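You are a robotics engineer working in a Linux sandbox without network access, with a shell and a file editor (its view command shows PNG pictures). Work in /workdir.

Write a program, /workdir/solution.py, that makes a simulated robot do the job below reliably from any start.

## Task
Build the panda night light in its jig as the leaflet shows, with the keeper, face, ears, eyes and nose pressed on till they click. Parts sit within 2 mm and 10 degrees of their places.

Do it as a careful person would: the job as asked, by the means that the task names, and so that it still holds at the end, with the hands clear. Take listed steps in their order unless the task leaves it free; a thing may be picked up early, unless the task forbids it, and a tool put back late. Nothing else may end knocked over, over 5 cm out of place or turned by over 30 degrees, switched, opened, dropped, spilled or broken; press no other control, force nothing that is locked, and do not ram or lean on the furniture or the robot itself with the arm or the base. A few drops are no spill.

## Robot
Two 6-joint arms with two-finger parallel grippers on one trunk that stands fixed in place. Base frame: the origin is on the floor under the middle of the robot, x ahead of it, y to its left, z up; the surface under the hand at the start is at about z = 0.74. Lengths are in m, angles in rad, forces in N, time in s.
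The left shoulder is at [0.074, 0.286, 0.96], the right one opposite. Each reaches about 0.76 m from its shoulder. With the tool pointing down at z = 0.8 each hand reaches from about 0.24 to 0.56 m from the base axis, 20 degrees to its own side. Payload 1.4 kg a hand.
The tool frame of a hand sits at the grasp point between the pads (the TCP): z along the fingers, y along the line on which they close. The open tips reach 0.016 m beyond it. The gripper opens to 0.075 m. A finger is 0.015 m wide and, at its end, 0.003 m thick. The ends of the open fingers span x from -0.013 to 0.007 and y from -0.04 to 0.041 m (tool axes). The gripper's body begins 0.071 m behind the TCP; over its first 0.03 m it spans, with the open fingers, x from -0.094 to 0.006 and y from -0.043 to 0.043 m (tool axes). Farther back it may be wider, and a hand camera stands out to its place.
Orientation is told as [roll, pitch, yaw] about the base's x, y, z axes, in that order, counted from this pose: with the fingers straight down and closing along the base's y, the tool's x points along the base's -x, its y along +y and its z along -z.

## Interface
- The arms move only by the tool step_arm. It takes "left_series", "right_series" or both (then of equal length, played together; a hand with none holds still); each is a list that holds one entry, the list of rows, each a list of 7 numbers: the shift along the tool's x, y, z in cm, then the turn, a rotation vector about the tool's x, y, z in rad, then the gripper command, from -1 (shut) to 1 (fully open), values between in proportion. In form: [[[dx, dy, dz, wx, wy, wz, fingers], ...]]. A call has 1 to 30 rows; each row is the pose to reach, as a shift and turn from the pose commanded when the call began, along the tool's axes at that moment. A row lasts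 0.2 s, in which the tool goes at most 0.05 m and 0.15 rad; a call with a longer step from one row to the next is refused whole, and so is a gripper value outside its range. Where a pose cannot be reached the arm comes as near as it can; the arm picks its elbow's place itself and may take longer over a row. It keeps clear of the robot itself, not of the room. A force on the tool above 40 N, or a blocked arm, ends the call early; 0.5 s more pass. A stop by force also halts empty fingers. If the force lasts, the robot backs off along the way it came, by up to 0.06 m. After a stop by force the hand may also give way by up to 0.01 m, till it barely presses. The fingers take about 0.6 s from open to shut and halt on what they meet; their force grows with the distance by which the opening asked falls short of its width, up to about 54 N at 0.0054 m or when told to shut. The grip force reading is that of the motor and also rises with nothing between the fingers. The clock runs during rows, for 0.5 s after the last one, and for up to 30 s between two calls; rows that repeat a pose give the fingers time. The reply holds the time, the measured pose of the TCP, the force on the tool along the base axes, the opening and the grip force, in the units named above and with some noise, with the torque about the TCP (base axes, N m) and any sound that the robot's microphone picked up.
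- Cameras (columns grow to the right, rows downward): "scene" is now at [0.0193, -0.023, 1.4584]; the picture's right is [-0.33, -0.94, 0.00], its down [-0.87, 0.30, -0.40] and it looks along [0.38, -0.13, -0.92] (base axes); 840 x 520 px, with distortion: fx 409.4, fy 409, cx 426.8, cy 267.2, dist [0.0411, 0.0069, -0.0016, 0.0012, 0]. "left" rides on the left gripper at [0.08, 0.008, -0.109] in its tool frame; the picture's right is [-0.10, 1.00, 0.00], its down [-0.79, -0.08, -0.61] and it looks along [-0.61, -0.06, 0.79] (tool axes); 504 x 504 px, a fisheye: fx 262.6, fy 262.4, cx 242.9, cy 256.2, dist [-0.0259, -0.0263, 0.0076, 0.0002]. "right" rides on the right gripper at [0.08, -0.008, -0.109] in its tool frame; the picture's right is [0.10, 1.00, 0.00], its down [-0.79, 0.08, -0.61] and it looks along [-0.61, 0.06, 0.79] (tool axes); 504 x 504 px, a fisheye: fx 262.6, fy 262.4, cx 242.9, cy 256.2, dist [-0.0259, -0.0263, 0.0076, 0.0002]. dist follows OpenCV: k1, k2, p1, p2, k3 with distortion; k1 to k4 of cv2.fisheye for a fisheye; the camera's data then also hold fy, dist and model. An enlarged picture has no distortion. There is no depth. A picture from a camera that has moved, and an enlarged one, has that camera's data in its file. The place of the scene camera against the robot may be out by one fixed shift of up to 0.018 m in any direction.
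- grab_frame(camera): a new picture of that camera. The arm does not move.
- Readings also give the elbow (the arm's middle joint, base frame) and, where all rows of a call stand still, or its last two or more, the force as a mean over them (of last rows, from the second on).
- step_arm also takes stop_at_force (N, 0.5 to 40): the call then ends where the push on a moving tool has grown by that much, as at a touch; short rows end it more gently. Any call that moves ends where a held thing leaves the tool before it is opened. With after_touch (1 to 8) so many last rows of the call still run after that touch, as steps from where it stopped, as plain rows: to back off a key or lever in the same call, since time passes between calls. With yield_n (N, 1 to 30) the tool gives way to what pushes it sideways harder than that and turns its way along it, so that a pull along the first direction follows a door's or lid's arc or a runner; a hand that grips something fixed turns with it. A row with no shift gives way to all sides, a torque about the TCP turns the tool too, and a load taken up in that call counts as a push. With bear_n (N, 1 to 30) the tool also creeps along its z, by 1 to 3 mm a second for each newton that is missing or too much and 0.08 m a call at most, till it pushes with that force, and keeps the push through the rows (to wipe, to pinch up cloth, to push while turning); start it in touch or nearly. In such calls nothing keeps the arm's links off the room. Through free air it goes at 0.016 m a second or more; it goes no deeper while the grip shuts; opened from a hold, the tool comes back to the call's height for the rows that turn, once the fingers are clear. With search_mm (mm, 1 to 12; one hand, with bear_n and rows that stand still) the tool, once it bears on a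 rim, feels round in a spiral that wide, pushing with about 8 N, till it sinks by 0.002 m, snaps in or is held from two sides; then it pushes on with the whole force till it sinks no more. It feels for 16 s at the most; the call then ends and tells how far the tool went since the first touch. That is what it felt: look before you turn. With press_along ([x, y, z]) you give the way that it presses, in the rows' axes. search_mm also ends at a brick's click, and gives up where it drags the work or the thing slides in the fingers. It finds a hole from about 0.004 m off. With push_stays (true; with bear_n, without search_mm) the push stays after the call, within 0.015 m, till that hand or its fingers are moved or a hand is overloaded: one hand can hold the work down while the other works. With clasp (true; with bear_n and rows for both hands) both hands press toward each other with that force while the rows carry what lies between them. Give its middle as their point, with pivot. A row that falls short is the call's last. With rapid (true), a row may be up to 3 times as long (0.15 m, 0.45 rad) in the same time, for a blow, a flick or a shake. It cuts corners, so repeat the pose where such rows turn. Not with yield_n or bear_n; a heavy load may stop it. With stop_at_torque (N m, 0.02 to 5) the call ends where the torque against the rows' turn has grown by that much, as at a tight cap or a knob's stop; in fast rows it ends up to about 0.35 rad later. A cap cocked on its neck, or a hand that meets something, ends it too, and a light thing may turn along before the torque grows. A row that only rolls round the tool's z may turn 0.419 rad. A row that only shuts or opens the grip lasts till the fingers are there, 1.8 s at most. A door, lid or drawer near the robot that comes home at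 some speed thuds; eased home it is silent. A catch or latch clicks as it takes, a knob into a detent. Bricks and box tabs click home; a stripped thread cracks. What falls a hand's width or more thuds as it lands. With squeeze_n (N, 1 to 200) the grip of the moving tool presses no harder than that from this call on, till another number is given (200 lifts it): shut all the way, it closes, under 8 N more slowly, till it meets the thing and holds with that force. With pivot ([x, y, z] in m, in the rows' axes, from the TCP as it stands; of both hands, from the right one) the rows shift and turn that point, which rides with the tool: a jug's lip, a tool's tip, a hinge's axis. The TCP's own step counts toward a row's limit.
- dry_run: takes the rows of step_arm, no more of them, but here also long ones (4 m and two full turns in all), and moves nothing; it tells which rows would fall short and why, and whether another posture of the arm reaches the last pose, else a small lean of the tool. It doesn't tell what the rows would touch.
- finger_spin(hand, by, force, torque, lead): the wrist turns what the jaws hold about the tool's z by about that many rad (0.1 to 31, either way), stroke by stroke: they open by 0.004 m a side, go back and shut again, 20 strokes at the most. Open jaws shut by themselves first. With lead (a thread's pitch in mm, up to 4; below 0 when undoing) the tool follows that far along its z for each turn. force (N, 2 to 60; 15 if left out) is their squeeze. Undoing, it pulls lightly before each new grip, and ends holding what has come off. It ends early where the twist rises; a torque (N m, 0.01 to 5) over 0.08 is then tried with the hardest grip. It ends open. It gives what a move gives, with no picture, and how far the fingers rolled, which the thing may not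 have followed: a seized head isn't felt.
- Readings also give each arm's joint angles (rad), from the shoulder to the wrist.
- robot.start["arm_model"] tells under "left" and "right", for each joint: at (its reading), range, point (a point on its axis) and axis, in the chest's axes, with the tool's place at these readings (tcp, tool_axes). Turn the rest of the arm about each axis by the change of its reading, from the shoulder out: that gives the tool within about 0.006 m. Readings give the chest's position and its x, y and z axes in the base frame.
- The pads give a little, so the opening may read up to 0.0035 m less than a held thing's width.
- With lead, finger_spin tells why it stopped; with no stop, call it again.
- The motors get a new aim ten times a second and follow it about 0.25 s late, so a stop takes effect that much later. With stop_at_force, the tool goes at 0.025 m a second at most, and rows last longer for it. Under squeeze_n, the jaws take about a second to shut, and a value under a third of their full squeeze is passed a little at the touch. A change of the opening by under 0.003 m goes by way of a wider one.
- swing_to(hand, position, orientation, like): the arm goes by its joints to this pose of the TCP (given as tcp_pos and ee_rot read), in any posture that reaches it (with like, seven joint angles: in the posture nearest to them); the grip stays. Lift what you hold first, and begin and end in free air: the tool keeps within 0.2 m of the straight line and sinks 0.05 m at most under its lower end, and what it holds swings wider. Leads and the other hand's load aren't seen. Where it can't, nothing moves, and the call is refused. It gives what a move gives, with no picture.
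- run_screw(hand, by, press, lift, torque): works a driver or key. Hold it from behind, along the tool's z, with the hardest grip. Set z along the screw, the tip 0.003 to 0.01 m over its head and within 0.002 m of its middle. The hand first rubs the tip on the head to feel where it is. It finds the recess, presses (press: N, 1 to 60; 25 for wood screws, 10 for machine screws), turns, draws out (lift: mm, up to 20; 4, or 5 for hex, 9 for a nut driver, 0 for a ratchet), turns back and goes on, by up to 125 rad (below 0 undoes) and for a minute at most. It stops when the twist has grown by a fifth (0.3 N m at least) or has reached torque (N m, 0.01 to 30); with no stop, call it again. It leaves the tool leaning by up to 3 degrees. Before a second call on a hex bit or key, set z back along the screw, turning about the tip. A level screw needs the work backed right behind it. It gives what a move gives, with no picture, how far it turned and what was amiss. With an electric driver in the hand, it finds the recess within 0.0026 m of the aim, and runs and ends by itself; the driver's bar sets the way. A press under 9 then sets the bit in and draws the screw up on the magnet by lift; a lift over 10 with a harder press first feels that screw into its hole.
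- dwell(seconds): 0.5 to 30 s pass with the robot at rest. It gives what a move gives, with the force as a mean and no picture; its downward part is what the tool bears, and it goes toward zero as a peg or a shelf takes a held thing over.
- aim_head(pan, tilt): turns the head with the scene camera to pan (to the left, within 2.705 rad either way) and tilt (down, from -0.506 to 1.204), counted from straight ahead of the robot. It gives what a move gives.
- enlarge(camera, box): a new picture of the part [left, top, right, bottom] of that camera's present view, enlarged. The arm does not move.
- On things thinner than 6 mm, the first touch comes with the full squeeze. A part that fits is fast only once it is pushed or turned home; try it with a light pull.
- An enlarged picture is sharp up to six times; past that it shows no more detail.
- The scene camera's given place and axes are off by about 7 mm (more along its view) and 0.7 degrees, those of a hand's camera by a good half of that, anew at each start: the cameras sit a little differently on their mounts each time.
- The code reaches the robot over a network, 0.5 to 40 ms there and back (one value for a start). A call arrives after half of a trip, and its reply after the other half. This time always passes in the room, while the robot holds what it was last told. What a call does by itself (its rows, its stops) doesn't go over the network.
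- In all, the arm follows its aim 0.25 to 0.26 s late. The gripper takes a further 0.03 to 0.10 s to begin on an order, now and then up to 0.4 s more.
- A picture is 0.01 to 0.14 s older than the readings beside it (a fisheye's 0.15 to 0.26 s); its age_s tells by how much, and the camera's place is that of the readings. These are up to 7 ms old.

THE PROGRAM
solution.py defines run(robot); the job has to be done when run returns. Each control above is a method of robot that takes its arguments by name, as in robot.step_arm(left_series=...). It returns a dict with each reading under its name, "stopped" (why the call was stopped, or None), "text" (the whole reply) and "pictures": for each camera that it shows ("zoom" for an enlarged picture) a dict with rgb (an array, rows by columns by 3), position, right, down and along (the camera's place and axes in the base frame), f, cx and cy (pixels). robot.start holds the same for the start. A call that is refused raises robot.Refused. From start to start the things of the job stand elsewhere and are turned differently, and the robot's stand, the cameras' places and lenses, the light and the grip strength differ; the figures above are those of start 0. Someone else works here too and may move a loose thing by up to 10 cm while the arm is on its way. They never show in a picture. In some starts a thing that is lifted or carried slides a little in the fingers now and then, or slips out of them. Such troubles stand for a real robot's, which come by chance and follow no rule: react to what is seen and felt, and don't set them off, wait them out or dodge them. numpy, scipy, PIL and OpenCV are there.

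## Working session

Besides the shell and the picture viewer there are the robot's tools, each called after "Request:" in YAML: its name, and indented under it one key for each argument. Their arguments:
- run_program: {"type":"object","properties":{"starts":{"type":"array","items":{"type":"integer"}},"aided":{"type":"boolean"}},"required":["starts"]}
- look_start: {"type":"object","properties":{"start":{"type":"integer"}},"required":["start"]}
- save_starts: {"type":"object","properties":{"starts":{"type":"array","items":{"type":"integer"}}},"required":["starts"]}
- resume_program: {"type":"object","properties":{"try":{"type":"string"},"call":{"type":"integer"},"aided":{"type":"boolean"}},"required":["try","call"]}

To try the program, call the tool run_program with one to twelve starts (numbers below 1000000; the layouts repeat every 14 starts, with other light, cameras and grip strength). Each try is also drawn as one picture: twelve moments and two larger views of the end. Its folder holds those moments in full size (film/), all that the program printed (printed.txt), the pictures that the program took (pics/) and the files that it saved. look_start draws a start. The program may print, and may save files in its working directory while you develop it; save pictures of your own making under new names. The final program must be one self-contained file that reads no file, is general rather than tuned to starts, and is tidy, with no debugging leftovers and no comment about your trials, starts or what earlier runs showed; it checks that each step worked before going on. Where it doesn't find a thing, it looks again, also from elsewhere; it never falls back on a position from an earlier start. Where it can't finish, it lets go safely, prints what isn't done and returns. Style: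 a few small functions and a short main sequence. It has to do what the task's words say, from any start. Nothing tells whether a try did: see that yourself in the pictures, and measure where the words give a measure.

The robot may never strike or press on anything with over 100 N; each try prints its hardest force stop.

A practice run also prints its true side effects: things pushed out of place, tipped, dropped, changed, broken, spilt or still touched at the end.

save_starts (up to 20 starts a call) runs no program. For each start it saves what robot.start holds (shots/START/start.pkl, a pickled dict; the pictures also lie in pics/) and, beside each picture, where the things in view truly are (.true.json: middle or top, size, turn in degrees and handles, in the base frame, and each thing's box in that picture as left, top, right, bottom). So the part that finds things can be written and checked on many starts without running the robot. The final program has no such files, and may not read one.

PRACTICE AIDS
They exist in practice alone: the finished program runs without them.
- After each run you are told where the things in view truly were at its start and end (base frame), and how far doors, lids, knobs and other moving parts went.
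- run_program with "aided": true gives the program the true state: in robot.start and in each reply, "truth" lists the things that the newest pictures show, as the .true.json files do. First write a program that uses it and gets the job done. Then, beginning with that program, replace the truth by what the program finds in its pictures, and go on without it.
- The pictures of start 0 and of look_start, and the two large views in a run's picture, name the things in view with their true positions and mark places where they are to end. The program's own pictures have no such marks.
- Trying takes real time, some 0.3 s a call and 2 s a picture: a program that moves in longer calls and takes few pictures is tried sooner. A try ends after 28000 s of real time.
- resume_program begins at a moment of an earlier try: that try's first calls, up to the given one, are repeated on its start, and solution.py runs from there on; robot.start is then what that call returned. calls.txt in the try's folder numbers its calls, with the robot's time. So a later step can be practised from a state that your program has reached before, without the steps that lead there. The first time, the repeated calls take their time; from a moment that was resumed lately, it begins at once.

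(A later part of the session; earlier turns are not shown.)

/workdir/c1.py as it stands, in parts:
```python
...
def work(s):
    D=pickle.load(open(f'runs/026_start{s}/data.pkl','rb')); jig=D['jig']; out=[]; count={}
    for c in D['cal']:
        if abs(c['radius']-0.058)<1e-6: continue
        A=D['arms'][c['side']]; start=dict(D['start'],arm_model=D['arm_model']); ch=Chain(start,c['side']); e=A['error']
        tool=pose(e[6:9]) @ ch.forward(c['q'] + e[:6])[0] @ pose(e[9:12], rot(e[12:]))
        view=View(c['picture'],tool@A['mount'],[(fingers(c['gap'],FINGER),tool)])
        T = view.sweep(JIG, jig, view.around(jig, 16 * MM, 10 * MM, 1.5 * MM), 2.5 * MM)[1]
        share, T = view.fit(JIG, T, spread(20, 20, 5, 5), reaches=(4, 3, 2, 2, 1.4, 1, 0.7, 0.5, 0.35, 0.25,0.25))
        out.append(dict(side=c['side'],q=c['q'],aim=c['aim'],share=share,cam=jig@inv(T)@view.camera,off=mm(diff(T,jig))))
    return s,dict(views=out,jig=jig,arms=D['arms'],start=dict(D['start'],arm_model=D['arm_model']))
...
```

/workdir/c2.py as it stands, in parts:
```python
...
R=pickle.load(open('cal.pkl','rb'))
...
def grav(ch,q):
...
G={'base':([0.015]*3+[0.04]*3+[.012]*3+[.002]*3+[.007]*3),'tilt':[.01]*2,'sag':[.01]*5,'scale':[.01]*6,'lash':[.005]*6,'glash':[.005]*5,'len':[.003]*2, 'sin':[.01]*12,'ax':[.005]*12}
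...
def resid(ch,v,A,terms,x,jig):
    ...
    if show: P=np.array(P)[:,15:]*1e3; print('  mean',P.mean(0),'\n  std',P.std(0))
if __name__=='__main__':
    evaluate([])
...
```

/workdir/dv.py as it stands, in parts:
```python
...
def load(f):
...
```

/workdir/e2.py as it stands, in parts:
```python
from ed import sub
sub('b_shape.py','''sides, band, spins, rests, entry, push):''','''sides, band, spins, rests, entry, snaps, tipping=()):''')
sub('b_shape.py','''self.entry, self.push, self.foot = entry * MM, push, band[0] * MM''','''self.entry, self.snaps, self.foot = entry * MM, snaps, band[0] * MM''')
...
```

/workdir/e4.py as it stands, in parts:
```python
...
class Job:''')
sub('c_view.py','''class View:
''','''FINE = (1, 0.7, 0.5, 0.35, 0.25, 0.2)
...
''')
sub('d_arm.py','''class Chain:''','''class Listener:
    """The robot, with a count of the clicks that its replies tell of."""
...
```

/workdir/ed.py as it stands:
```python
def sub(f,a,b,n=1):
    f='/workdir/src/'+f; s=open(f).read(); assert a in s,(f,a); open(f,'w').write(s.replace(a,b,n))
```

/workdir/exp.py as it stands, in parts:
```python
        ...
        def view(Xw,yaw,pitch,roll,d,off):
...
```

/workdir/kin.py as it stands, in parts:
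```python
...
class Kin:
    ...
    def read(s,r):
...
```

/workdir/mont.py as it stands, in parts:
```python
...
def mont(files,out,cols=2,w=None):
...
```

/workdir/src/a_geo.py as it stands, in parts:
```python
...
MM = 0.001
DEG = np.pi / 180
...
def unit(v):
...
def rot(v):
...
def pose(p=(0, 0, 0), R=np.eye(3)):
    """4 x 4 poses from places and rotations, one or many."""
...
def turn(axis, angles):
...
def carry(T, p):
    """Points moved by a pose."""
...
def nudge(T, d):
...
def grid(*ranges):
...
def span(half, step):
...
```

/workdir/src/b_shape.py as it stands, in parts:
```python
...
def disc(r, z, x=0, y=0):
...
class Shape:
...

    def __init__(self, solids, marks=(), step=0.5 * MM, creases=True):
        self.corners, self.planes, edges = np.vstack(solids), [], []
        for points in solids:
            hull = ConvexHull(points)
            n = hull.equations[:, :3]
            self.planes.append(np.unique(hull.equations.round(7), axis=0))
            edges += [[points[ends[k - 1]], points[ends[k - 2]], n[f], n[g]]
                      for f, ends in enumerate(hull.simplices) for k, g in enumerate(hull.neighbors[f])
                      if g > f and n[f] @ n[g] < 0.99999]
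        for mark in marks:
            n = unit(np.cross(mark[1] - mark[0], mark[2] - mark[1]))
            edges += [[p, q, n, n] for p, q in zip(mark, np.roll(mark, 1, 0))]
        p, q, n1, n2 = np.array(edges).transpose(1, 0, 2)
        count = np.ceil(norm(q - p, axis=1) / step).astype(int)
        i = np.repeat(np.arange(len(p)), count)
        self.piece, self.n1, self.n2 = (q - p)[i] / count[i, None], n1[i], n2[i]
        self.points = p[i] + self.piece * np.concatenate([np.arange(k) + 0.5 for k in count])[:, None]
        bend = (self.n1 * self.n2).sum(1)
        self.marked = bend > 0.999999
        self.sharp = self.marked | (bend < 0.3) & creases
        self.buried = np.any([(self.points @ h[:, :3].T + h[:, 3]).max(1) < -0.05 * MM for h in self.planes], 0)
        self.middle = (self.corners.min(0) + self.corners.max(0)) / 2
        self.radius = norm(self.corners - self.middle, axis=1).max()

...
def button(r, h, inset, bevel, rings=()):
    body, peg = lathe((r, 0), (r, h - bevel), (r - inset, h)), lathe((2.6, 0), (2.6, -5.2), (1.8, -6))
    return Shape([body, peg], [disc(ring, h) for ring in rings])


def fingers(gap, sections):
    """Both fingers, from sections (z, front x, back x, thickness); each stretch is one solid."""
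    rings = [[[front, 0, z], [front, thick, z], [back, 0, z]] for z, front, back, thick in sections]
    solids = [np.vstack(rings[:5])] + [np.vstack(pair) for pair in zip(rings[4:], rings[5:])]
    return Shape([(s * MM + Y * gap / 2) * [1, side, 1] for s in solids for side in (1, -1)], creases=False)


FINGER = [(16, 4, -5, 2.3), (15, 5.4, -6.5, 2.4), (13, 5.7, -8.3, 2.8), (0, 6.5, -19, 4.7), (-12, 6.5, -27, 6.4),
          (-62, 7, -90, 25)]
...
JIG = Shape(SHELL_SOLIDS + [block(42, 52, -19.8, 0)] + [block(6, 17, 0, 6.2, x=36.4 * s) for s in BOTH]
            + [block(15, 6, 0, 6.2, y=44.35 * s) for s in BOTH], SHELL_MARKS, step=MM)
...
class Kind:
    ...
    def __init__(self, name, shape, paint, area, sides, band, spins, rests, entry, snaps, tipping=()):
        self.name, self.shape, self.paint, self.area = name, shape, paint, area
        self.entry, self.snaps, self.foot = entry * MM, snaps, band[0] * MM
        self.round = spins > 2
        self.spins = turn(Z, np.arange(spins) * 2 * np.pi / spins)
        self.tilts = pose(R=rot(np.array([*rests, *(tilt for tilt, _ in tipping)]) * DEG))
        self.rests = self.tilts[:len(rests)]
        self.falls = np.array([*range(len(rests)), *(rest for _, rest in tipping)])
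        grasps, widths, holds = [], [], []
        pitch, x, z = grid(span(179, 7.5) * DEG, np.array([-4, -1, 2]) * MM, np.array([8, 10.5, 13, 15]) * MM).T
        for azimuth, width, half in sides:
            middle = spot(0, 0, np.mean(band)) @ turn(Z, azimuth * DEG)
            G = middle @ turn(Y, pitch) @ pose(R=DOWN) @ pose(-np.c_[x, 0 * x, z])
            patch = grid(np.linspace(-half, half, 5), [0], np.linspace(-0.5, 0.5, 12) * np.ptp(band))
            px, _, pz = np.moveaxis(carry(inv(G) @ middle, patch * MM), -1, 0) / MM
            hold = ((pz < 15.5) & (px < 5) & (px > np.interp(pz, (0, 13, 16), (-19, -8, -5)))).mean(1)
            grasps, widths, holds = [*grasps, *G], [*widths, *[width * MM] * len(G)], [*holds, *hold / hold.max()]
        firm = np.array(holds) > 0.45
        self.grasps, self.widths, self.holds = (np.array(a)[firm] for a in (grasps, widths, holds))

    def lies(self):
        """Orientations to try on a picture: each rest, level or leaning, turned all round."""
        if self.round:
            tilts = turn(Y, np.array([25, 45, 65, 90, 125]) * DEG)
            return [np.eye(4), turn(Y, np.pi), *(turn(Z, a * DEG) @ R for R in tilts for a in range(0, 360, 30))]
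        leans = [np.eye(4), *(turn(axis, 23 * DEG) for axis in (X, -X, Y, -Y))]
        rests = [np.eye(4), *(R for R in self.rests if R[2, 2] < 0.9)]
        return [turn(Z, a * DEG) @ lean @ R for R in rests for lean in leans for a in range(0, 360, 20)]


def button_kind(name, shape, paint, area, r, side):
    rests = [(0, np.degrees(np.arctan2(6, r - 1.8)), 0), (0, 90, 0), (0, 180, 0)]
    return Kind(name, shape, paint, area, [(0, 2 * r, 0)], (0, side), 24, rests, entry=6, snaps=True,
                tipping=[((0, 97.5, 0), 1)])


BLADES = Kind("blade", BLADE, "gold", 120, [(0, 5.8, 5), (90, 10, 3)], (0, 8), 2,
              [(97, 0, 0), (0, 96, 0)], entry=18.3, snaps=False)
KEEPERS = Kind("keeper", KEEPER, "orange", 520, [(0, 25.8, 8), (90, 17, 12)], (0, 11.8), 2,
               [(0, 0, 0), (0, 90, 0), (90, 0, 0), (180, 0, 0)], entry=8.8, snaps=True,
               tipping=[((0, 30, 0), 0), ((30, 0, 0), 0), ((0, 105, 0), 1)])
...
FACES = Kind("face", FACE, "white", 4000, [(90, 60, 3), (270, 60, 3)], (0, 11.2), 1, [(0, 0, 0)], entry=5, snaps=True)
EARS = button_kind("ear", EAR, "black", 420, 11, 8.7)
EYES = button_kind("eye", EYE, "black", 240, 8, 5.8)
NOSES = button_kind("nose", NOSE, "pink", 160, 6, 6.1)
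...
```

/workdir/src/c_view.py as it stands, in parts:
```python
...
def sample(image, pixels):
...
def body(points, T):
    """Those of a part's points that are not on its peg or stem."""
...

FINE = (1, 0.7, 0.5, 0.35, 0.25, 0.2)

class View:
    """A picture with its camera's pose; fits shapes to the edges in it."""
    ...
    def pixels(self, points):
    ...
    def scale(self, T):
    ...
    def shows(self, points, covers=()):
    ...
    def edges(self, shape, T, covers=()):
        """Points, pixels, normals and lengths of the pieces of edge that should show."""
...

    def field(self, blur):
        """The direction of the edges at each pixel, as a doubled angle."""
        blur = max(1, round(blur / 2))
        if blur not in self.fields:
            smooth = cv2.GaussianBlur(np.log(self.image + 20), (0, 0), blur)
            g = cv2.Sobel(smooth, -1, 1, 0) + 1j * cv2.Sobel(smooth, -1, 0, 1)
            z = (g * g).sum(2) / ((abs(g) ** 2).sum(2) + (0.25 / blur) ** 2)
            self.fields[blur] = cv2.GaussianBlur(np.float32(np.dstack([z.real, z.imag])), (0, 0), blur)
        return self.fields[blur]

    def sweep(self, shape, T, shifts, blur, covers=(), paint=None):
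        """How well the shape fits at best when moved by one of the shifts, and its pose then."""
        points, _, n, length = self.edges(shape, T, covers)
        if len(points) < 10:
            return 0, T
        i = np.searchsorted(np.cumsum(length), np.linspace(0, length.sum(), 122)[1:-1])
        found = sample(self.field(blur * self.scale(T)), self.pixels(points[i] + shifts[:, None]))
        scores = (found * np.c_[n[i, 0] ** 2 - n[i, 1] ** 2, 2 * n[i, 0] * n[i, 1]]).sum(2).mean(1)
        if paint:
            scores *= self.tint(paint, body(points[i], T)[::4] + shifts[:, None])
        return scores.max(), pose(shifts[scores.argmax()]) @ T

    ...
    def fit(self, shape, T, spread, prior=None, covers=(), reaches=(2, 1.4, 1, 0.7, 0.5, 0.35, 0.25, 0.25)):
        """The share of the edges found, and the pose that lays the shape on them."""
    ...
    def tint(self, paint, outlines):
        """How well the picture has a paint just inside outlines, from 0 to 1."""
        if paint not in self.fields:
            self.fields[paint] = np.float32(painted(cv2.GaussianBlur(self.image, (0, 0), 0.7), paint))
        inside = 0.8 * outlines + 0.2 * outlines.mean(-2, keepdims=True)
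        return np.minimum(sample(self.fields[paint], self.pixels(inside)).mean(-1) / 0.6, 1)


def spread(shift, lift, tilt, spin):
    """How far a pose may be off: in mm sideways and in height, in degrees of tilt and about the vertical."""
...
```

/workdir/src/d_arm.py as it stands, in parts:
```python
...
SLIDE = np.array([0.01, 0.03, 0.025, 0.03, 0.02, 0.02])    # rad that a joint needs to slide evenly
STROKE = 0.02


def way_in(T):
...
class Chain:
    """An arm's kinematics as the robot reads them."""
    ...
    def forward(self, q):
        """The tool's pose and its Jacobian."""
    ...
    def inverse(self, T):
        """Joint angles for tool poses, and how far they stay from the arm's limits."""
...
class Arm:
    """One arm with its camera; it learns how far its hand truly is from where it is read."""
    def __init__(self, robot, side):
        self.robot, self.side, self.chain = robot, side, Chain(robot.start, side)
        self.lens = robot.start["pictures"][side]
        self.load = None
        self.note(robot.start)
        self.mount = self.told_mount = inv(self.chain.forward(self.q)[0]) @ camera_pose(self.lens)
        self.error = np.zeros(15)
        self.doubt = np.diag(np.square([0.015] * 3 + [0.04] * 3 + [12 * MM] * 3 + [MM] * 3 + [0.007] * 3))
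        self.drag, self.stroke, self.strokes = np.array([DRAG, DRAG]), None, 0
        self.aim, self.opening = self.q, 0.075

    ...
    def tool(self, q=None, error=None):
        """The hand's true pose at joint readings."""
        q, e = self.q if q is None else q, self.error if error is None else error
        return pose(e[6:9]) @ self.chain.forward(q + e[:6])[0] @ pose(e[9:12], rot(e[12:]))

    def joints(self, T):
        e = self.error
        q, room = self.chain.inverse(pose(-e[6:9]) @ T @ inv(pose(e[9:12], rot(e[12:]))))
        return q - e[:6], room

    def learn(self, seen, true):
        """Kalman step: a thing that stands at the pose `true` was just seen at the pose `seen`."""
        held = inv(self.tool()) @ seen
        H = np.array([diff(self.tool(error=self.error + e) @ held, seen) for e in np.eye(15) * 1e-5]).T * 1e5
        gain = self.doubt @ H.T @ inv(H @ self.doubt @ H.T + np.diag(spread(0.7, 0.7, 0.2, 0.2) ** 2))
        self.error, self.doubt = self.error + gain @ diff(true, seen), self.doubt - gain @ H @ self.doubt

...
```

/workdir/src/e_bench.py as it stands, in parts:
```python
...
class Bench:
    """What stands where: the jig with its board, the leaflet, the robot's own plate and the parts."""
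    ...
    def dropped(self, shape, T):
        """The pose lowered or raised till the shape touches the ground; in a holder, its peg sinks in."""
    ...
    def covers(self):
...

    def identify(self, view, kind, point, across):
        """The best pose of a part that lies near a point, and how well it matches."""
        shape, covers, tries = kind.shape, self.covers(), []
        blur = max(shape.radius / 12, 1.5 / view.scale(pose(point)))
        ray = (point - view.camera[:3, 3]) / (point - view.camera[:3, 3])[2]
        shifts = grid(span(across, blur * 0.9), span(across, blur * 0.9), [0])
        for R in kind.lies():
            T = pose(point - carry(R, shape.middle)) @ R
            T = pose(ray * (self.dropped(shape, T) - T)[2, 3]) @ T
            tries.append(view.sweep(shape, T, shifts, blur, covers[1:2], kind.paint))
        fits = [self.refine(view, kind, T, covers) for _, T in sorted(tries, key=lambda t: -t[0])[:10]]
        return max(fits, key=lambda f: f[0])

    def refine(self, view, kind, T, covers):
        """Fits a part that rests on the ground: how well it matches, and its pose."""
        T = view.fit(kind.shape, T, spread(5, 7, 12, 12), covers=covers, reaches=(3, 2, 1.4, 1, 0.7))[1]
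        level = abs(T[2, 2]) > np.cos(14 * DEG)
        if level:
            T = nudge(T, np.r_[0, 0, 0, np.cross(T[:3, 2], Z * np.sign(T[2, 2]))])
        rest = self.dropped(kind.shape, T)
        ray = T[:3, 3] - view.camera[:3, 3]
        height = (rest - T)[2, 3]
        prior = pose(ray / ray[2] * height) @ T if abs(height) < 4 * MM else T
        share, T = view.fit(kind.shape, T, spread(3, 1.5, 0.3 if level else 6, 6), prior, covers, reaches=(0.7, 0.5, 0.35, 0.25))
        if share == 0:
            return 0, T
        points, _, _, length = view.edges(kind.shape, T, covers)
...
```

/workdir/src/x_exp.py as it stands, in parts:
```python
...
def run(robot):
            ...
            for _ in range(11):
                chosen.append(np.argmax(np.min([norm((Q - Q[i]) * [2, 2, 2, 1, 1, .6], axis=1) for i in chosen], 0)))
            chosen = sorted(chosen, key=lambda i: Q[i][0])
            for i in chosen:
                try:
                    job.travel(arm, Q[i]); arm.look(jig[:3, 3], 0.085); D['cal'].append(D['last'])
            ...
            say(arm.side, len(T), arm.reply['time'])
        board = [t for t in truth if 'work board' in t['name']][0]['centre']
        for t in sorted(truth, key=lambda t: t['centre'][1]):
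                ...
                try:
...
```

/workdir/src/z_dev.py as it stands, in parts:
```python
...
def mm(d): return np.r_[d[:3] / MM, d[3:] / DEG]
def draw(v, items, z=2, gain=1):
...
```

```bash
cd /workdir; cat > c4.py <<'EOF'
from c2 import *
import multiprocessing as mp
G['tilt']=[.015]*2
def ev(a):
    terms,n,near=a; E=[]
    for s,D in R.items():
        for side in ('left','right'):
            ch=Chain(D['start'],side); A=D['arms'][side]; jig=D['jig']
            V=[v for v in D['views'] if v['side']==side and v['share']>0.55]
            for v in V: v['g']=grav(ch,v['q'])
            Q=np.array([v['q'] for v in V]); ch_=list(range(near))
            while len(ch_)<n: ch_.append(np.argmax(np.min([norm((Q - Q[i]) * [2, 2, 2, 1, 1, .6], axis=1) for i in ch_], 0)))
            sig=np.array(sum([G[t] for t in ['base',*terms]],[])); x=np.zeros(len(sig)); x[:15]=A['error']
            W=1/spread(1,1,.3,.2)
            f=lambda x: np.concatenate([resid(ch,V[i],A,terms,x,jig)*W for i in ch_])
            for it in range(2):
                r=f(x); J=np.array([(f(x+d)-r)*1e6 for d in np.eye(len(x))*1e-6]).T
                x=x+np.linalg.solve(J.T@J+np.diag(1/sig**2),-J.T@r-x/sig**2)
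            for i in range(5,len(V)):
                if i in ch_: continue
                d=resid(ch,V[i],A,terms,x,jig); tcp=(V[i]['cam']@inv(A['mount']))[:3,3]
                E.append(np.r_[d[:3]+np.cross(d[3:],tcp-jig[:3,3]),d[3:]])
    E=np.array(E); print(a,mm(np.sqrt((E**2).mean(0))),mm(abs(E).max(0)))
mp.Pool(2).map(ev,[([],5,5),(['tilt'],5,5),(['tilt'],5,1),(['tilt'],7,1),([],7,1),(['tilt'],9,1),(['tilt','sag'],9,1),(['tilt','lash'],9,1)],1)
EOF
time python3 c4.py
```

```text
(['tilt'], 5, 5) [1.93 2.28 1.75 0.53 0.55 0.29] [ 9.01 10.32  6.81  1.85  1.97  1.19]
(['tilt'], 7, 1) [1.63 1.61 1.68 0.48 0.5  0.27] [5.4  8.58 5.68 1.71 1.87 1.36]
(['tilt', 'sag'], 9, 1) [1.47 1.61 1.71 0.48 0.4  0.28] [4.69 7.9  6.01 2.29 1.03 1.31]
([], 5, 5) [1.99 2.51 2.07 0.59 0.54 0.3 ] [8.72 9.96 7.42 1.71 1.92 1.37]
(['tilt'], 5, 1) [1.64 1.66 1.77 0.51 0.57 0.29] [4.89 7.82 5.54 1.83 1.66 1.27]
([], 7, 1) [1.86 1.8  2.23 0.53 0.53 0.31] [6.48 8.59 6.46 1.73 2.02 1.64]
(['tilt'], 9, 1) [1.69 1.71 1.63 0.45 0.42 0.28] [5.56 8.65 4.88 1.74 1.25 1.32]
(['tilt', 'lash'], 9, 1) [1.96 1.6  2.23 0.43 0.42 0.28] [7.56 7.97 6.4  1.68 1.14 1.29]
real	0m10.170s
user	0m17.422s
sys	0m0.125s
```

```bash
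cd /workdir; cat > c5.py <<'EOF'
from dv import *
R=pickle.load(open('cal.pkl','rb'))
import matplotlib; 
EOF
cat > c5.py <<'EOF'
from dv import *
R=pickle.load(open('cal.pkl','rb'))
# edges parallel to y on the far side of the board: accumulate edge strength in the (x,z) plane over many views
xs=np.arange(45,75,.1); zs=np.arange(-10,-35,-.1); acc=np.zeros((len(zs),len(xs))); n=0
for s in (1,3,5,8,10):
    D=pickle.load(open(f'runs/026_start{s}/data.pkl','rb')); C=[c for c in D['cal'] if abs(c['radius']-0.058)>1e-6]
    for c,v in zip(C,R[s]['views']):
        V=View(c['picture'],v['cam']); jig=D['jig']
        g=cv2.GaussianBlur(np.log(V.image+20),(0,0),.8); g=np.sqrt((cv2.Sobel(g,-1,1,0)**2+cv2.Sobel(g,-1,0,1)**2).sum(2))
        P=np.stack(np.meshgrid(xs,zs),-1); a=[]
        for y in range(-70,71,10):
            p=carry(jig,np.dstack([P[...,0],P[...,0]*0+y,P[...,1]]).reshape(-1,3)*MM)
            mid=carry(jig,np.array([[60,y,-20],[56,y,-20],[66,y,-18]])*MM)
            if V.shows(mid,[(JIG,jig)]).all(): a.append(np.minimum(sample(g,V.pixels(p).reshape(*P.shape[:2],2)),1))
        if len(a)>3: acc+=np.median(a,0); n+=1
im=cv2.applyColorMap(np.uint8((acc/acc.max())**2*255),cv2.COLORMAP_JET); im=cv2.resize(im,None,fx=3,fy=3)
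for x in range(45,75,5): cv2.putText(im,str(x),((x-45)*30,12),0,.45,(255,255,255),1); cv2.line(im,((x-45)*30,0),((x-45)*30,999),(200,200,200),1)
for z in range(-10,-35,-5): cv2.putText(im,str(z),(0,(-10-z)*30),0,.45,(255,255,255),1); cv2.line(im,(0,(-10-z)*30),(999,(-10-z)*30),(200,200,200),1)
cv2.imwrite('m.png',im); print(n)
EOF
python3 c5.py
```

```text
97
```

View /workdir/m.png

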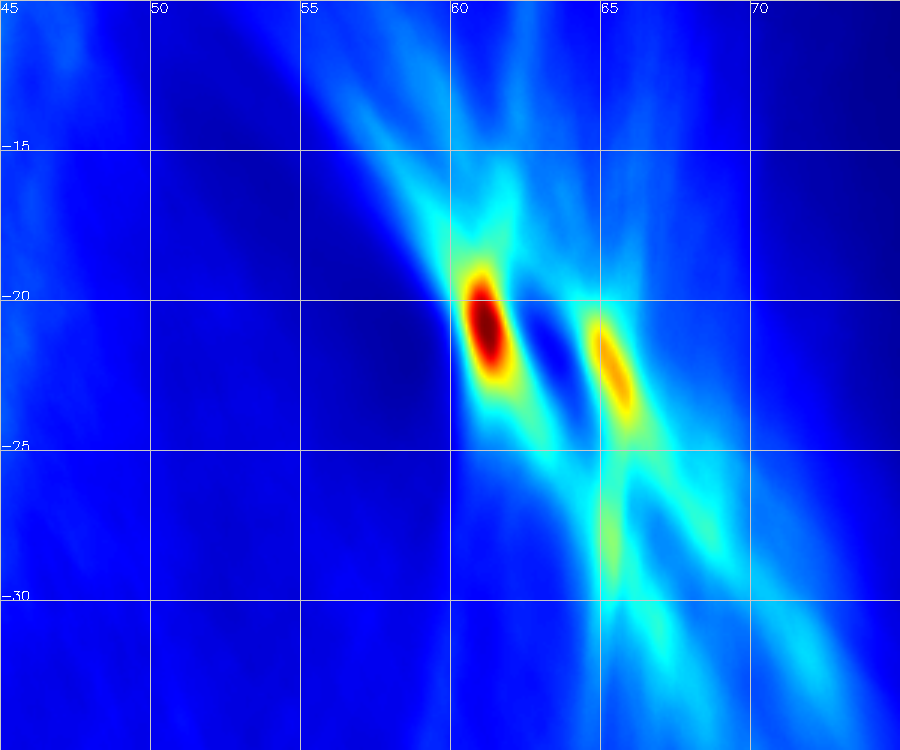

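```bash
cd /workdir; cp -r src src_bak4; python3 - <<'EOF'
from ed import sub
sub('d_arm.py',"""        self.error = np.zeros(15)
        self.doubt = np.diag(np.square([0.015] * 3 + [0.04] * 3 + [12 * MM] * 3 + [MM] * 3 + [0.007] * 3))
""","""        self.error = np.zeros(18)  # joint offsets; shift and turn of the arm's foot; the same of the tool
        self.doubt = np.diag(np.square(np.repeat([0.015, 0.04, 14 * MM, 0.012, 1.5 * MM, 0.007], 3)))
""")
sub('d_arm.py',"""        return pose(e[6:9]) @ self.chain.forward(q + e[:6])[0] @ pose(e[9:12], rot(e[12:]))
""","""        return nudge(CHEST, e[6:12]) @ inv(CHEST) @ self.chain.forward(q + e[:6])[0] @ pose(e[12:15], rot(e[15:]))
""")
sub('d_arm.py',"""        q, room = self.chain.inverse(pose(-e[6:9]) @ T @ inv(pose(e[9:12], rot(e[12:]))))
""","""        q, room = self.chain.inverse(CHEST @ inv(nudge(CHEST, e[6:12])) @ T @ inv(pose(e[12:15], rot(e[15:]))))
""")
sub('d_arm.py',"np.eye(15)","np.eye(18)")
sub('d_arm.py',"spread(0.7, 0.7, 0.2, 0.2)","spread(1, 1, 0.3, 0.2)")
sub('d_arm.py',"STROKE = 0.02\n","STROKE = 0.02\nCHEST = pose((0, 0, 0.96))\n")
EOF
cat > p1.py <<'EOF'
# build part views with re-calibrated cameras
from dv import *
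R=pickle.load(open('cal.pkl','rb')); out=[]
class Rob: pass
TRACE=lambda a:None
import dv; dv.TRACE=TRACE
for s in (1,2,3,4,5,10):
    D=pickle.load(open(f'runs/026_start{s}/data.pkl','rb')); jig=D['jig']
    board=[t for t in D['truth'] if 'work board' in t['name']][0]
    if 'night' not in board['name']: continue
    arms={}
    for side in ('left','right'):
        a=Arm.__new__(Arm); a.chain=Chain(R[s]['start'],side); a.error=np.zeros(18); a.doubt=np.diag(np.square(np.repeat([0.015, 0.04, 14 * MM, 0.012, 1.5 * MM, 0.007], 3))); a.mount=D['arms'][side]['mount']
        V=[v for v in R[s]['views'] if v['side']==side and v['share']>.55]; Q=np.array([v['q'] for v in V]); c=[0]
        while len(c)<7: c.append(np.argmax(np.min([norm((Q - Q[i]) * [2, 2, 2, 1, 1, .6], axis=1) for i in c], 0)))
        for i in c: a.q=V[i]['q']; a.learn(a.tool()@a.mount@inv(V[i]['cam'])@jig,jig)
        arms[side]=a
    for p in D['parts']:
        a=arms[p['side']]; a.q=p['q']; t=p['truth']
        out.append(dict(s=s,k=p['k'],name=t['name'],tilt=t['tilt'],true=carry(jig,np.array(t['centre'])-[board['centre'][0]+.035,board['centre'][1],.772]),picture=p['picture'],camera=a.tool()@a.mount,tool=a.tool(),gap=p['gap'],jig=jig,leaflet=D['leaflet']))
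pickle.dump(out,open('parts.pkl','wb')); print(len(out), sorted({o['s'] for o in out}))
sel=[o for o in out if o['k']==0 and 'blade' not in o['name'] and 'face' not in o['name']]
ims=[]
for o in sel:
    im=np.clip(o['picture']['rgb'][110:394,110:394,::-1]*1.5,0,255).astype(np.uint8).copy(); cv2.putText(im,f"{o['s']} {o['name'].split()[-1]} {o['tilt']}",(3,14),0,.5,(0,255,255),1); ims.append(im)
mont(ims,'m.png',7)
EOF
python3 p1.py
```

```text
128 [1, 2, 3, 5, 10]
```

View /workdir/m.png

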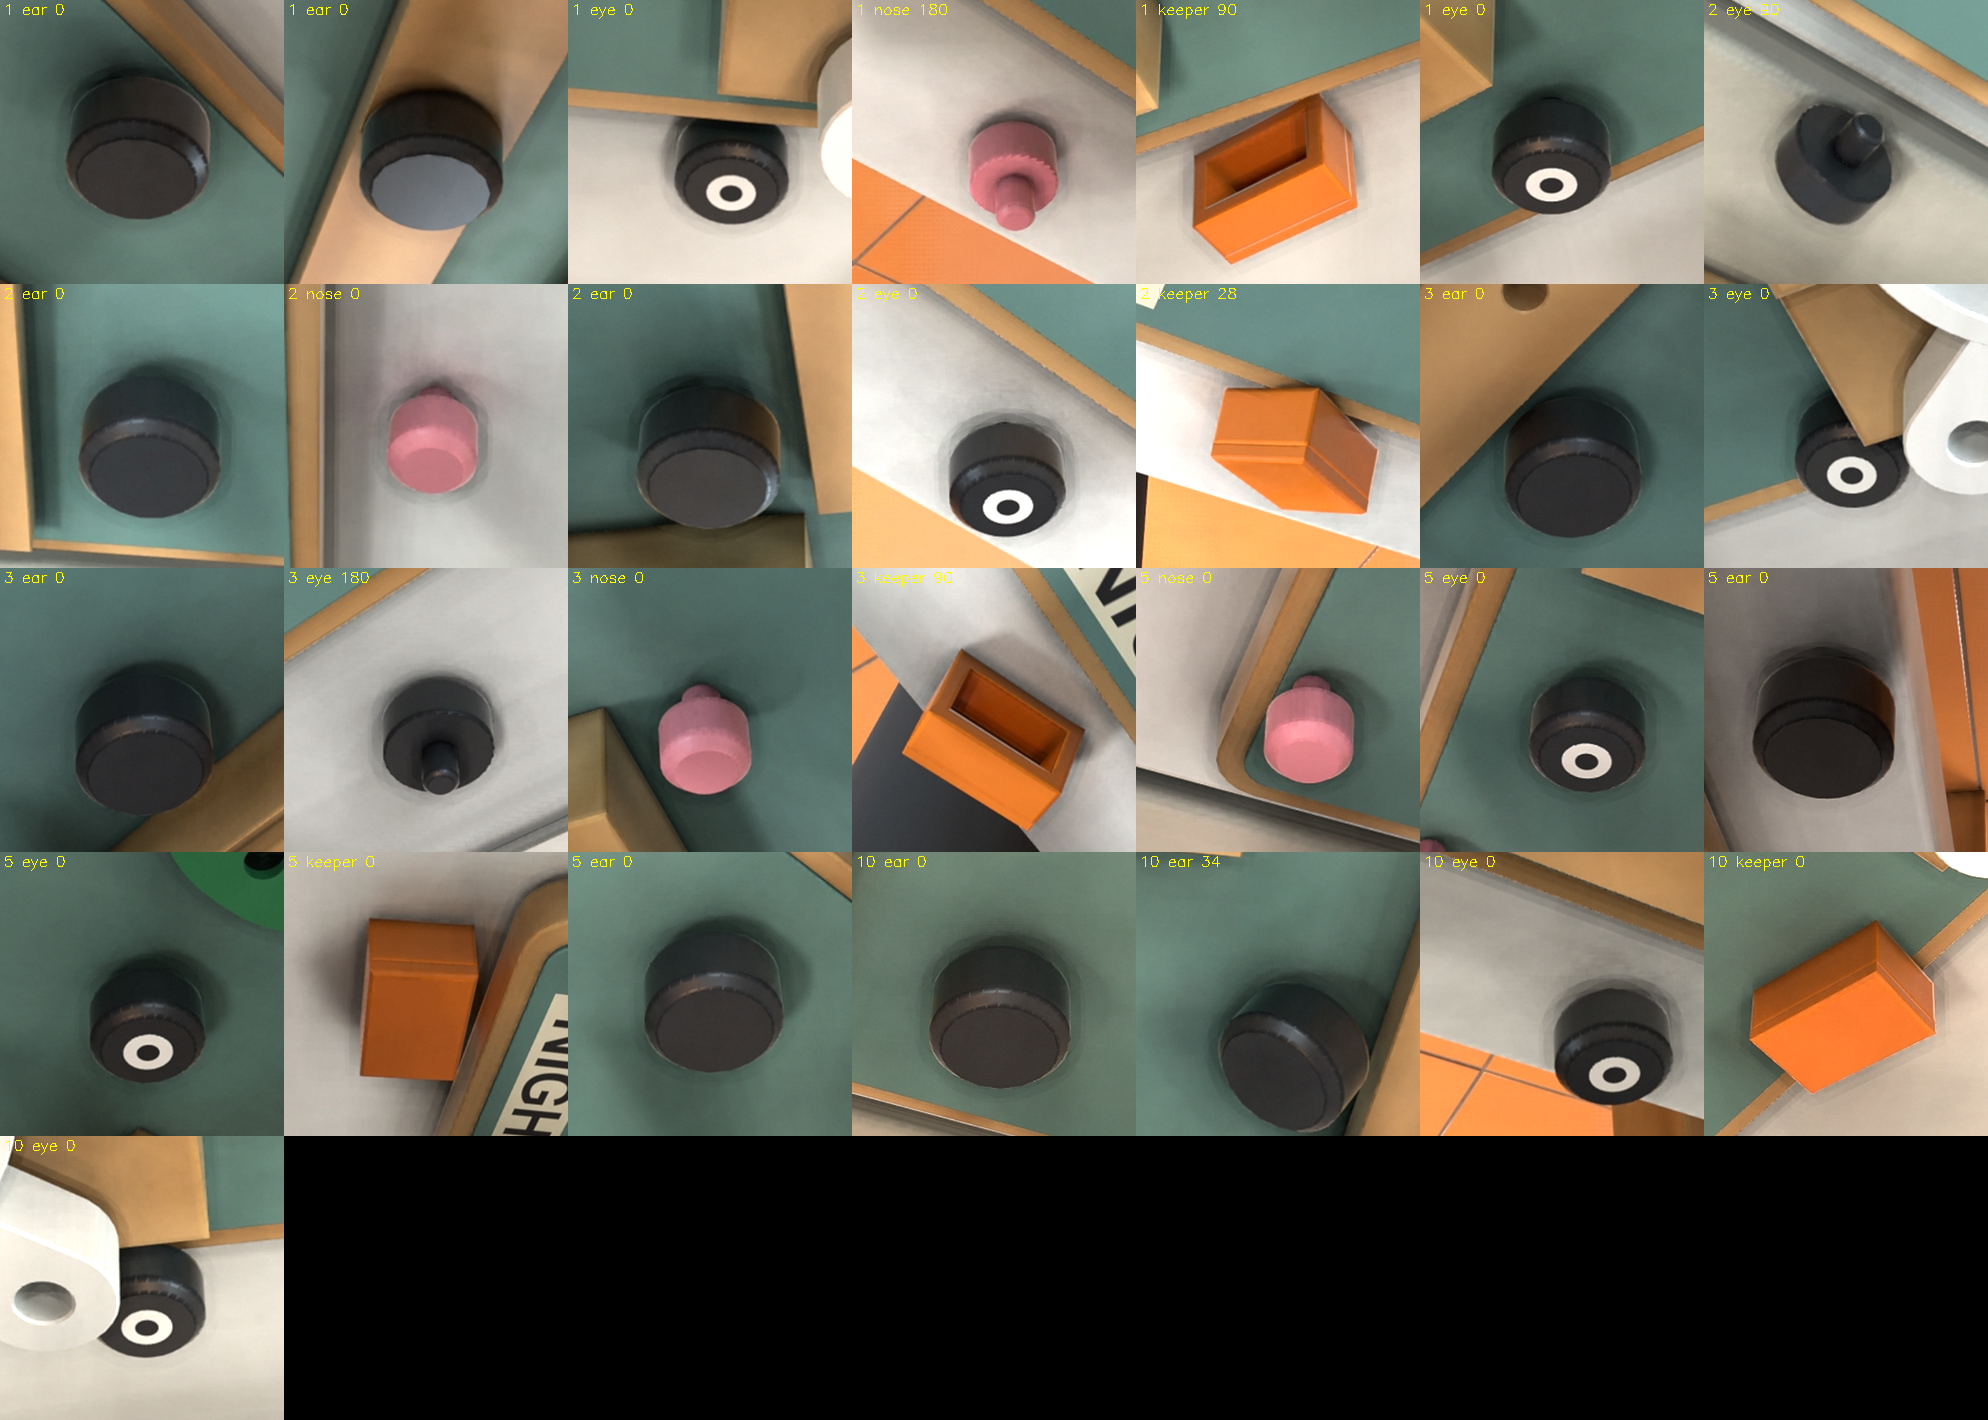

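```bash
cd /workdir; cat > p2.py <<'EOF'
from dv import *
import multiprocessing as mp
P=pickle.load(open(os.environ.get('PF','parts.pkl'),'rb'))
KIND=dict(ear=EARS,eye=EYES,nose=NOSES,keeper=KEEPERS,blade=BLADES,face=FACES)
def work(i):
    o=P[i]; kind=KIND[o['name'].split()[-1]]; b=Bench(o['jig'],o['leaflet']); rng=np.random.default_rng(i)
    v=View(o['picture'],o['camera'],[(fingers(o['gap'],FINGER),o['tool'])]); point=o['true']+rng.normal(size=3)*[3,3,1]*MM
    t0=time.process_time()
    fits={k:b.identify(v,k,point,0.014) for k in ([EARS,EYES] if kind.paint=='black' else [kind])}
    w=max(fits,key=lambda k:fits[k][0]); m,T=fits[w]; other=max([f[0] for k,f in fits.items() if k is not w] or [0])
    c=carry(T,w.shape.middle); tilt=np.degrees(np.arccos(np.clip(T[2,2],-1,1)))
    bad=w is not kind or abs(tilt-o['tilt'])>8 or norm(c-o['true'])>7*MM
    im=draw(v,[(w.shape,T,b.covers())],1,1.4)[90:414,90:414].copy(); cv2.putText(im,f"{i} {o['name'].split()[-1]}{o['tilt']}>{w.name}{tilt:.0f} {m:.2f}",(3,14),0,.5,(0,255,255),1)
    return dict(i=i,name=kind.name,m=m,other=other,bad=bad,err=(c-o['true'])/MM,dt=tilt-o['tilt'],im=im,t=time.process_time()-t0,T=T)
if __name__=='__main__':
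    names=sys.argv[1:] or KIND
    r=mp.Pool(2).map(work,[i for i,o in enumerate(P) if o['name'].split()[-1] in names])
    for n in names:
        g=[x for x in r if x['name']==n and not x['bad']]; bd=[x for x in r if x['name']==n and x['bad']]
        if g: print(n,len(g),'match',np.percentile([x['m'] for x in g],[0,20,50]),'other',round(max(x['other'] for x in g),2),'rms',np.sqrt(np.mean([x['err']**2 for x in g],0)),'mean',np.mean([x['err'] for x in g],0),'t %.1f'%np.mean([x['t'] for x in g]),'BAD',[(x['i'],round(float(x['m']),2)) for x in bd])
    sel=[x for x in r if x['bad']]+sorted([x for x in r if not x['bad']],key=lambda x:x['m'])
    mont([x['im'] for x in sel[:18]],'m.png',6); pickle.dump([{k:v for k,v in x.items() if k!='im'} for x in r],open('p2.pkl','wb'))
EOF
time python3 p2.py
```

```text
ear 21 match [0.65 0.69 0.75] other 0.56 rms [2.78 1.74 1.49] mean [-1.67 -0.18 -1.11] t 3.7 BAD [(1, 0.66), (35, 0.71), (39, 0.6), (40, 0.57), (57, 0.57), (58, 0.56), (64, 0.51), (109, 0.69)]
eye 28 match [0.66 0.81 0.9 ] other 0.41 rms [1.98 1.62 1.4 ] mean [ 0.27 -0.13 -0.73] t 3.9 BAD [(93, 0.53), (124, 1.0)]
nose 11 match [0.68 0.78 0.83] other 0 rms [2.44 1.48 0.41] mean [-1.53  0.42 -0.39] t 2.7 BAD [(13, 0.57)]
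keeper 12 match [0.39 0.7  0.8 ] other 0 rms [2.88 2.59 1.01] mean [ 1.32 -0.53  0.78] t 4.2 BAD [(17, 0.81), (45, 0.45), (80, 0.76)]
blade 27 match [0.44 0.51 0.54] other 0 rms [1.42 1.85 0.35] mean [ 0.33  0.69 -0.06] t 3.2 BAD []
face 14 match [0.78 0.99 1.03] other 0 rms [2.81 1.59 0.72] mean [-2.05 -0.41 -0.38] t 1.5 BAD [(32, 0.81)]
real	3m40.158s
user	7m12.240s
sys	0m1.857s
```

View /workdir/m.png

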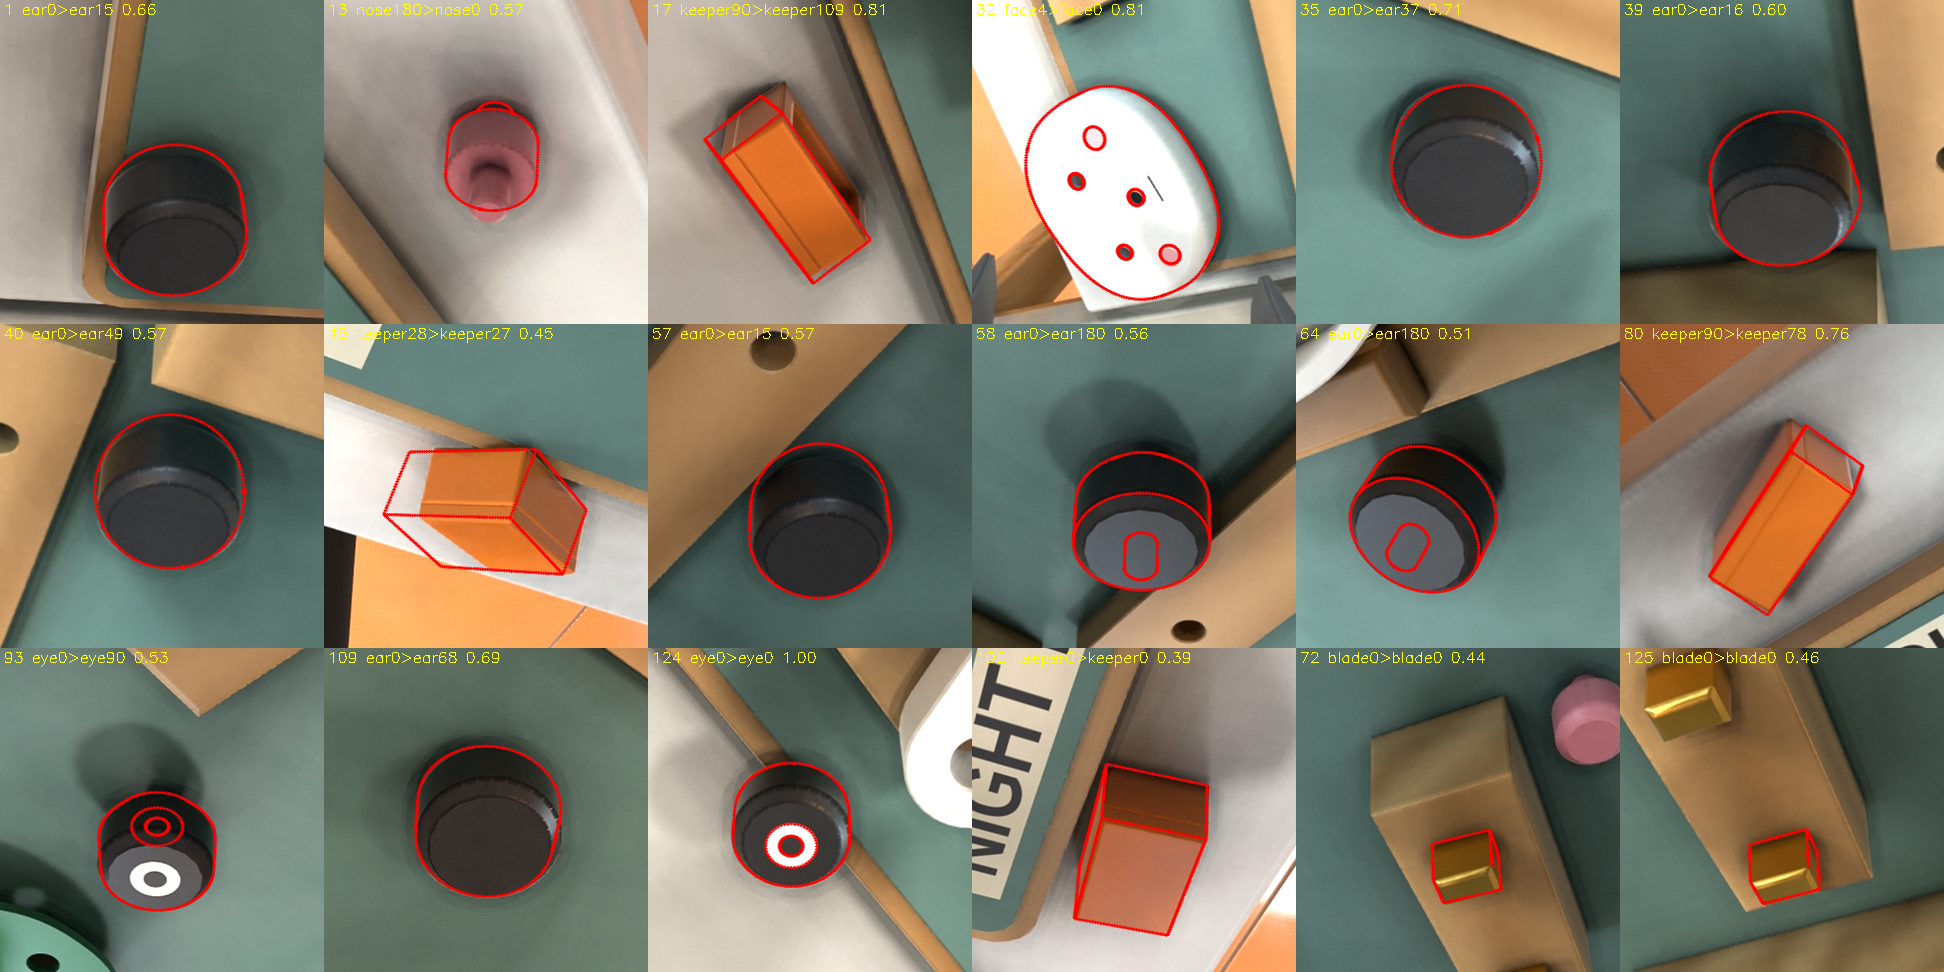

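```bash
cd /workdir; python3 - <<'EOF'
from ed import sub
sub('b_shape.py',"step=0.5 * MM, creases=True):","step=0.5 * MM, crease=72):")
sub('b_shape.py',"self.sharp = self.marked | (bend < 0.3) & creases","self.sharp = self.marked | (bend < np.cos(crease * DEG))")
sub('b_shape.py',"creases=False","crease=180",9)
sub('b_shape.py',"[disc(ring, h) for ring in rings])","[disc(ring, h) for ring in rings], crease=30)")
sub('b_shape.py',"""        self.falls = np.array(""","""        self.ups = (self.rests[:, None] @ self.spins)[..., 2, :3].reshape(-1, 3)
        self.falls = np.array(""")
sub('b_shape.py',"""            tilts = turn(Y, np.array([25, 45, 65, 90, 125]) * DEG)
            return [np.eye(4), turn(Y, np.pi), *(turn(Z, a * DEG) @ R for R in tilts for a in range(0, 360, 30))]""",
"""            tilts = [*self.rests[1:3], *turn(Y, np.array([18, 68, 125]) * DEG)]
            return [*self.rests[::3], *(turn(Z, a * DEG) @ R for R in tilts for a in range(0, 360, 24))]""")
sub('b_shape.py',"rests = [(0, np.degrees(np.arctan2(6, r - 1.8)), 0), (0, 90, 0), (0, 180, 0)]","rests = [(0, 0, 0), (0, np.degrees(np.arctan2(6, r - 1.8)), 0), (0, 90, 0), (0, 180, 0)]")
sub('b_shape.py',"tipping=[((0, 97.5, 0), 1)])","tipping=[((0, 97.5, 0), 2)])")
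EOF
grep -n "rests\|falls\|tilts" src/*.py | grep -v "^src/b_"; grep -n "tipping" -B2 -A3 src/b_shape.py | sed -n 1,60p | grep -n "tipping="
```

```text
src/e_bench.py:148:        """Fits a part that rests on the ground: how well it matches, and its pose."""
src/f_plan.py:68:def resting(bench, kind, place, tilts):
src/f_plan.py:71:             for R in tilts]
src/f_plan.py:79:    ends = [resting(bench, kind, place, [np.eye(4), *kind.tilts]) for place in free_places(bench, kind, None)[:2]]
src/f_plan.py:87:    skip, upright = carry(T, kind.shape.middle), kind.tilts[:, 2, 2]
src/f_plan.py:89:    ends = np.array([resting(bench, kind, place, kind.tilts[use]) for place in free_places(bench, kind, skip)])
src/f_plan.py:91:    falls = np.searchsorted(use, kind.falls[use])
src/f_plan.py:94:        via = costs + np.broadcast_to(onward[:, falls], ends.shape[:4]).reshape(-1, 1) + 7
5:116:    def __init__(self, name, shape, paint, area, sides, band, spins, rests, entry, snaps, tipping=()):
20:150:                tipping=[((0, 97.5, 0), 2)])
27:157:               tipping=[((0, 30, 0), 0), ((30, 0, 0), 0), ((0, 105, 0), 1)])
```

```bash
cd /workdir; python3 - <<'EOF'
from ed import sub
sub('b_shape.py',"self.ups = (self.rests[:, None] @ self.spins)[..., 2, :3].reshape(-1, 3)","self.ups = np.vstack([Z, *(self.rests[:, None] @ self.spins)[..., 2, :3]])")
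s=open('src/e_bench.py').read()
i=s.index("    def identify(self")
s=s[:i]+'''    def identify(self, view, kind, point, across):
        """The poses that a part near a point may have, best first, each with how well it matches."""
        shape, covers, tries = kind.shape, self.covers(), []
        blur = max(shape.radius / 12, 1.5 / view.scale(pose(point)))
        ray = (point - view.camera[:3, 3]) / (point - view.camera[:3, 3])[2]
        shifts = grid(span(across, blur * 0.9), span(across, blur * 0.9), [0])
        for R in kind.lies():
            T = pose(point - carry(R, shape.middle)) @ R
            T = pose(ray * (self.dropped(shape, T) - T)[2, 3]) @ T
            score, T = view.sweep(shape, T, shifts, blur, covers[1:2], kind.paint)
            tries.append((score * (1.15 if kind.slope(T)[0] < DEG else 1), T))
        fits = [fit for _, T in sorted(tries, key=lambda t: -t[0])[:10] for fit in self.refine(view, kind, T, covers)]
        return sorted(fits, key=lambda f: -f[0])

    def refine(self, view, kind, T, covers):
        """Fits a part on the ground, as it lies of itself and as it might lean on something."""
        T = view.fit(kind.shape, T, spread(5, 7, 12, 12), covers=covers, reaches=(3, 2, 1.4, 1, 0.7))[1]
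        slope, level = kind.slope(T)
        for T, give, odds in [(level, 0.3, 1)] * int(slope < 25 * DEG) + [(T, 6, 0.85)] * int(slope > 6 * DEG):
            ray, height = T[:3, 3] - view.camera[:3, 3], (self.dropped(kind.shape, T) - T)[2, 3]
            prior = pose(ray / ray[2] * height) @ T if abs(height) < 5 * MM else T
            T = view.fit(kind.shape, T, spread(3, 1.5, give, 6), prior, covers, reaches=(1.4, *FINE))[1]
            yield view.match(kind, T, covers) * odds * (1 if abs(height) < 5 * MM else 0.9), T


'''
open('src/e_bench.py','w').write(s)
sub('b_shape.py',"""    def lies(self):""",'''    def slope(self, T):
        """How far a pose is tilted out of the nearest rest, and the pose in that rest."""
        up = T[:3, :3] @ self.ups[np.argmax(self.ups @ T[2, :3])]
        tilt, middle = np.arccos(min(up[2], 1)), pose(carry(T, self.shape.middle))
        return tilt, middle @ turn(unit(np.cross(up, Z) + 1e-12), tilt) @ inv(middle) @ T

    def lies(self):''')
sub('c_view.py',"""        return np.minimum(sample(self.fields[paint], self.pixels(inside)).mean(-1) / 0.6, 1)
""",'''        return np.minimum(sample(self.fields[paint], self.pixels(inside)).mean(-1) / TT, 1)

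    def match(self, kind, T, covers=()):
        """How well the picture shows a part in a pose: its edges, their way and its paint."""
        points, u, n, length = self.edges(kind.shape, T, covers)
        if len(points) < 10:
            return 0
        found = (sample(self.field(0, FF), u) * doubled(n)).sum(1)
        seen = length.sum() / self.scale(T) / (2 * np.pi * kind.shape.radius)
        return np.average(found, weights=length) * self.tint(kind.paint, body(points, T)) * min(seen, 2) ** PP
''')
sub('c_view.py',"""    def field(self, blur):""","""    def field(self, blur, faint=0.25):""")
sub('c_view.py',"if blur not in self.fields:","if (blur, faint) not in self.fields:")
sub('c_view.py',"self.fields[blur] =","self.fields[blur, faint] =")
sub('c_view.py',"return self.fields[blur]","return self.fields[blur, faint]")
sub('c_view.py',"(0.25 / blur)","(faint / blur)")
sub('c_view.py',"np.c_[n[i, 0] ** 2 - n[i, 1] ** 2, 2 * n[i, 0] * n[i, 1]]","doubled(n[i])")
sub('c_view.py',"FINE = (","""def doubled(n):
    return np.c_[n[:, 0] ** 2 - n[:, 1] ** 2, 2 * n[:, 0] * n[:, 1]]


TT, FF, PP = 0.4, 0.12, 0.3
FINE = (""")
s=open('p2.py').read()
s=s.replace("fits={k:b.identify(v,k,point,0.014) for k in ([EARS,EYES] if kind.paint=='black' else [kind])}","al={k:b.identify(v,k,point,0.014) for k in ([EARS,EYES] if kind.paint=='black' else [kind])}; fits={k:a[0] for k,a in al.items()}")
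s=s.replace(",T=T)",",T=T,al=[(k.name,m,T) for k,a in al.items() for m,T in a])")
open('p2.py','w').write(s)
EOF
time python3 p2.py
```

```text
ear 29 match [0.79 0.86 0.92] other 0.51 rms [2.52 1.79 0.89] mean [-1.48  0.17 -0.77] t 6.2 BAD []
eye 28 match [0.77 0.88 0.99] other 0.75 rms [1.9  1.65 0.27] mean [ 0.09 -0.14 -0.19] t 6.3 BAD [(123, 0.8), (124, 1.01)]
nose 12 match [0.72 0.83 0.93] other 0 rms [2.41 1.66 0.32] mean [-1.57  0.19 -0.3 ] t 3.9 BAD []
keeper 14 match [0.57 0.84 0.97] other 0 rms [3.09 2.36 0.66] mean [ 1.48 -0.27  0.46] t 4.9 BAD [(45, 0.46)]
blade 27 match [0.59 0.61 0.63] other 0 rms [1.4  1.73 0.38] mean [ 0.26  0.56 -0.12] t 3.6 BAD []
face 15 match [0.56 0.91 1.  ] other 0 rms [3.2  1.67 1.07] mean [-2.4  -0.24 -0.17] t 2.6 BAD []
real	5m16.591s
user	10m21.297s
sys	0m1.854s
```

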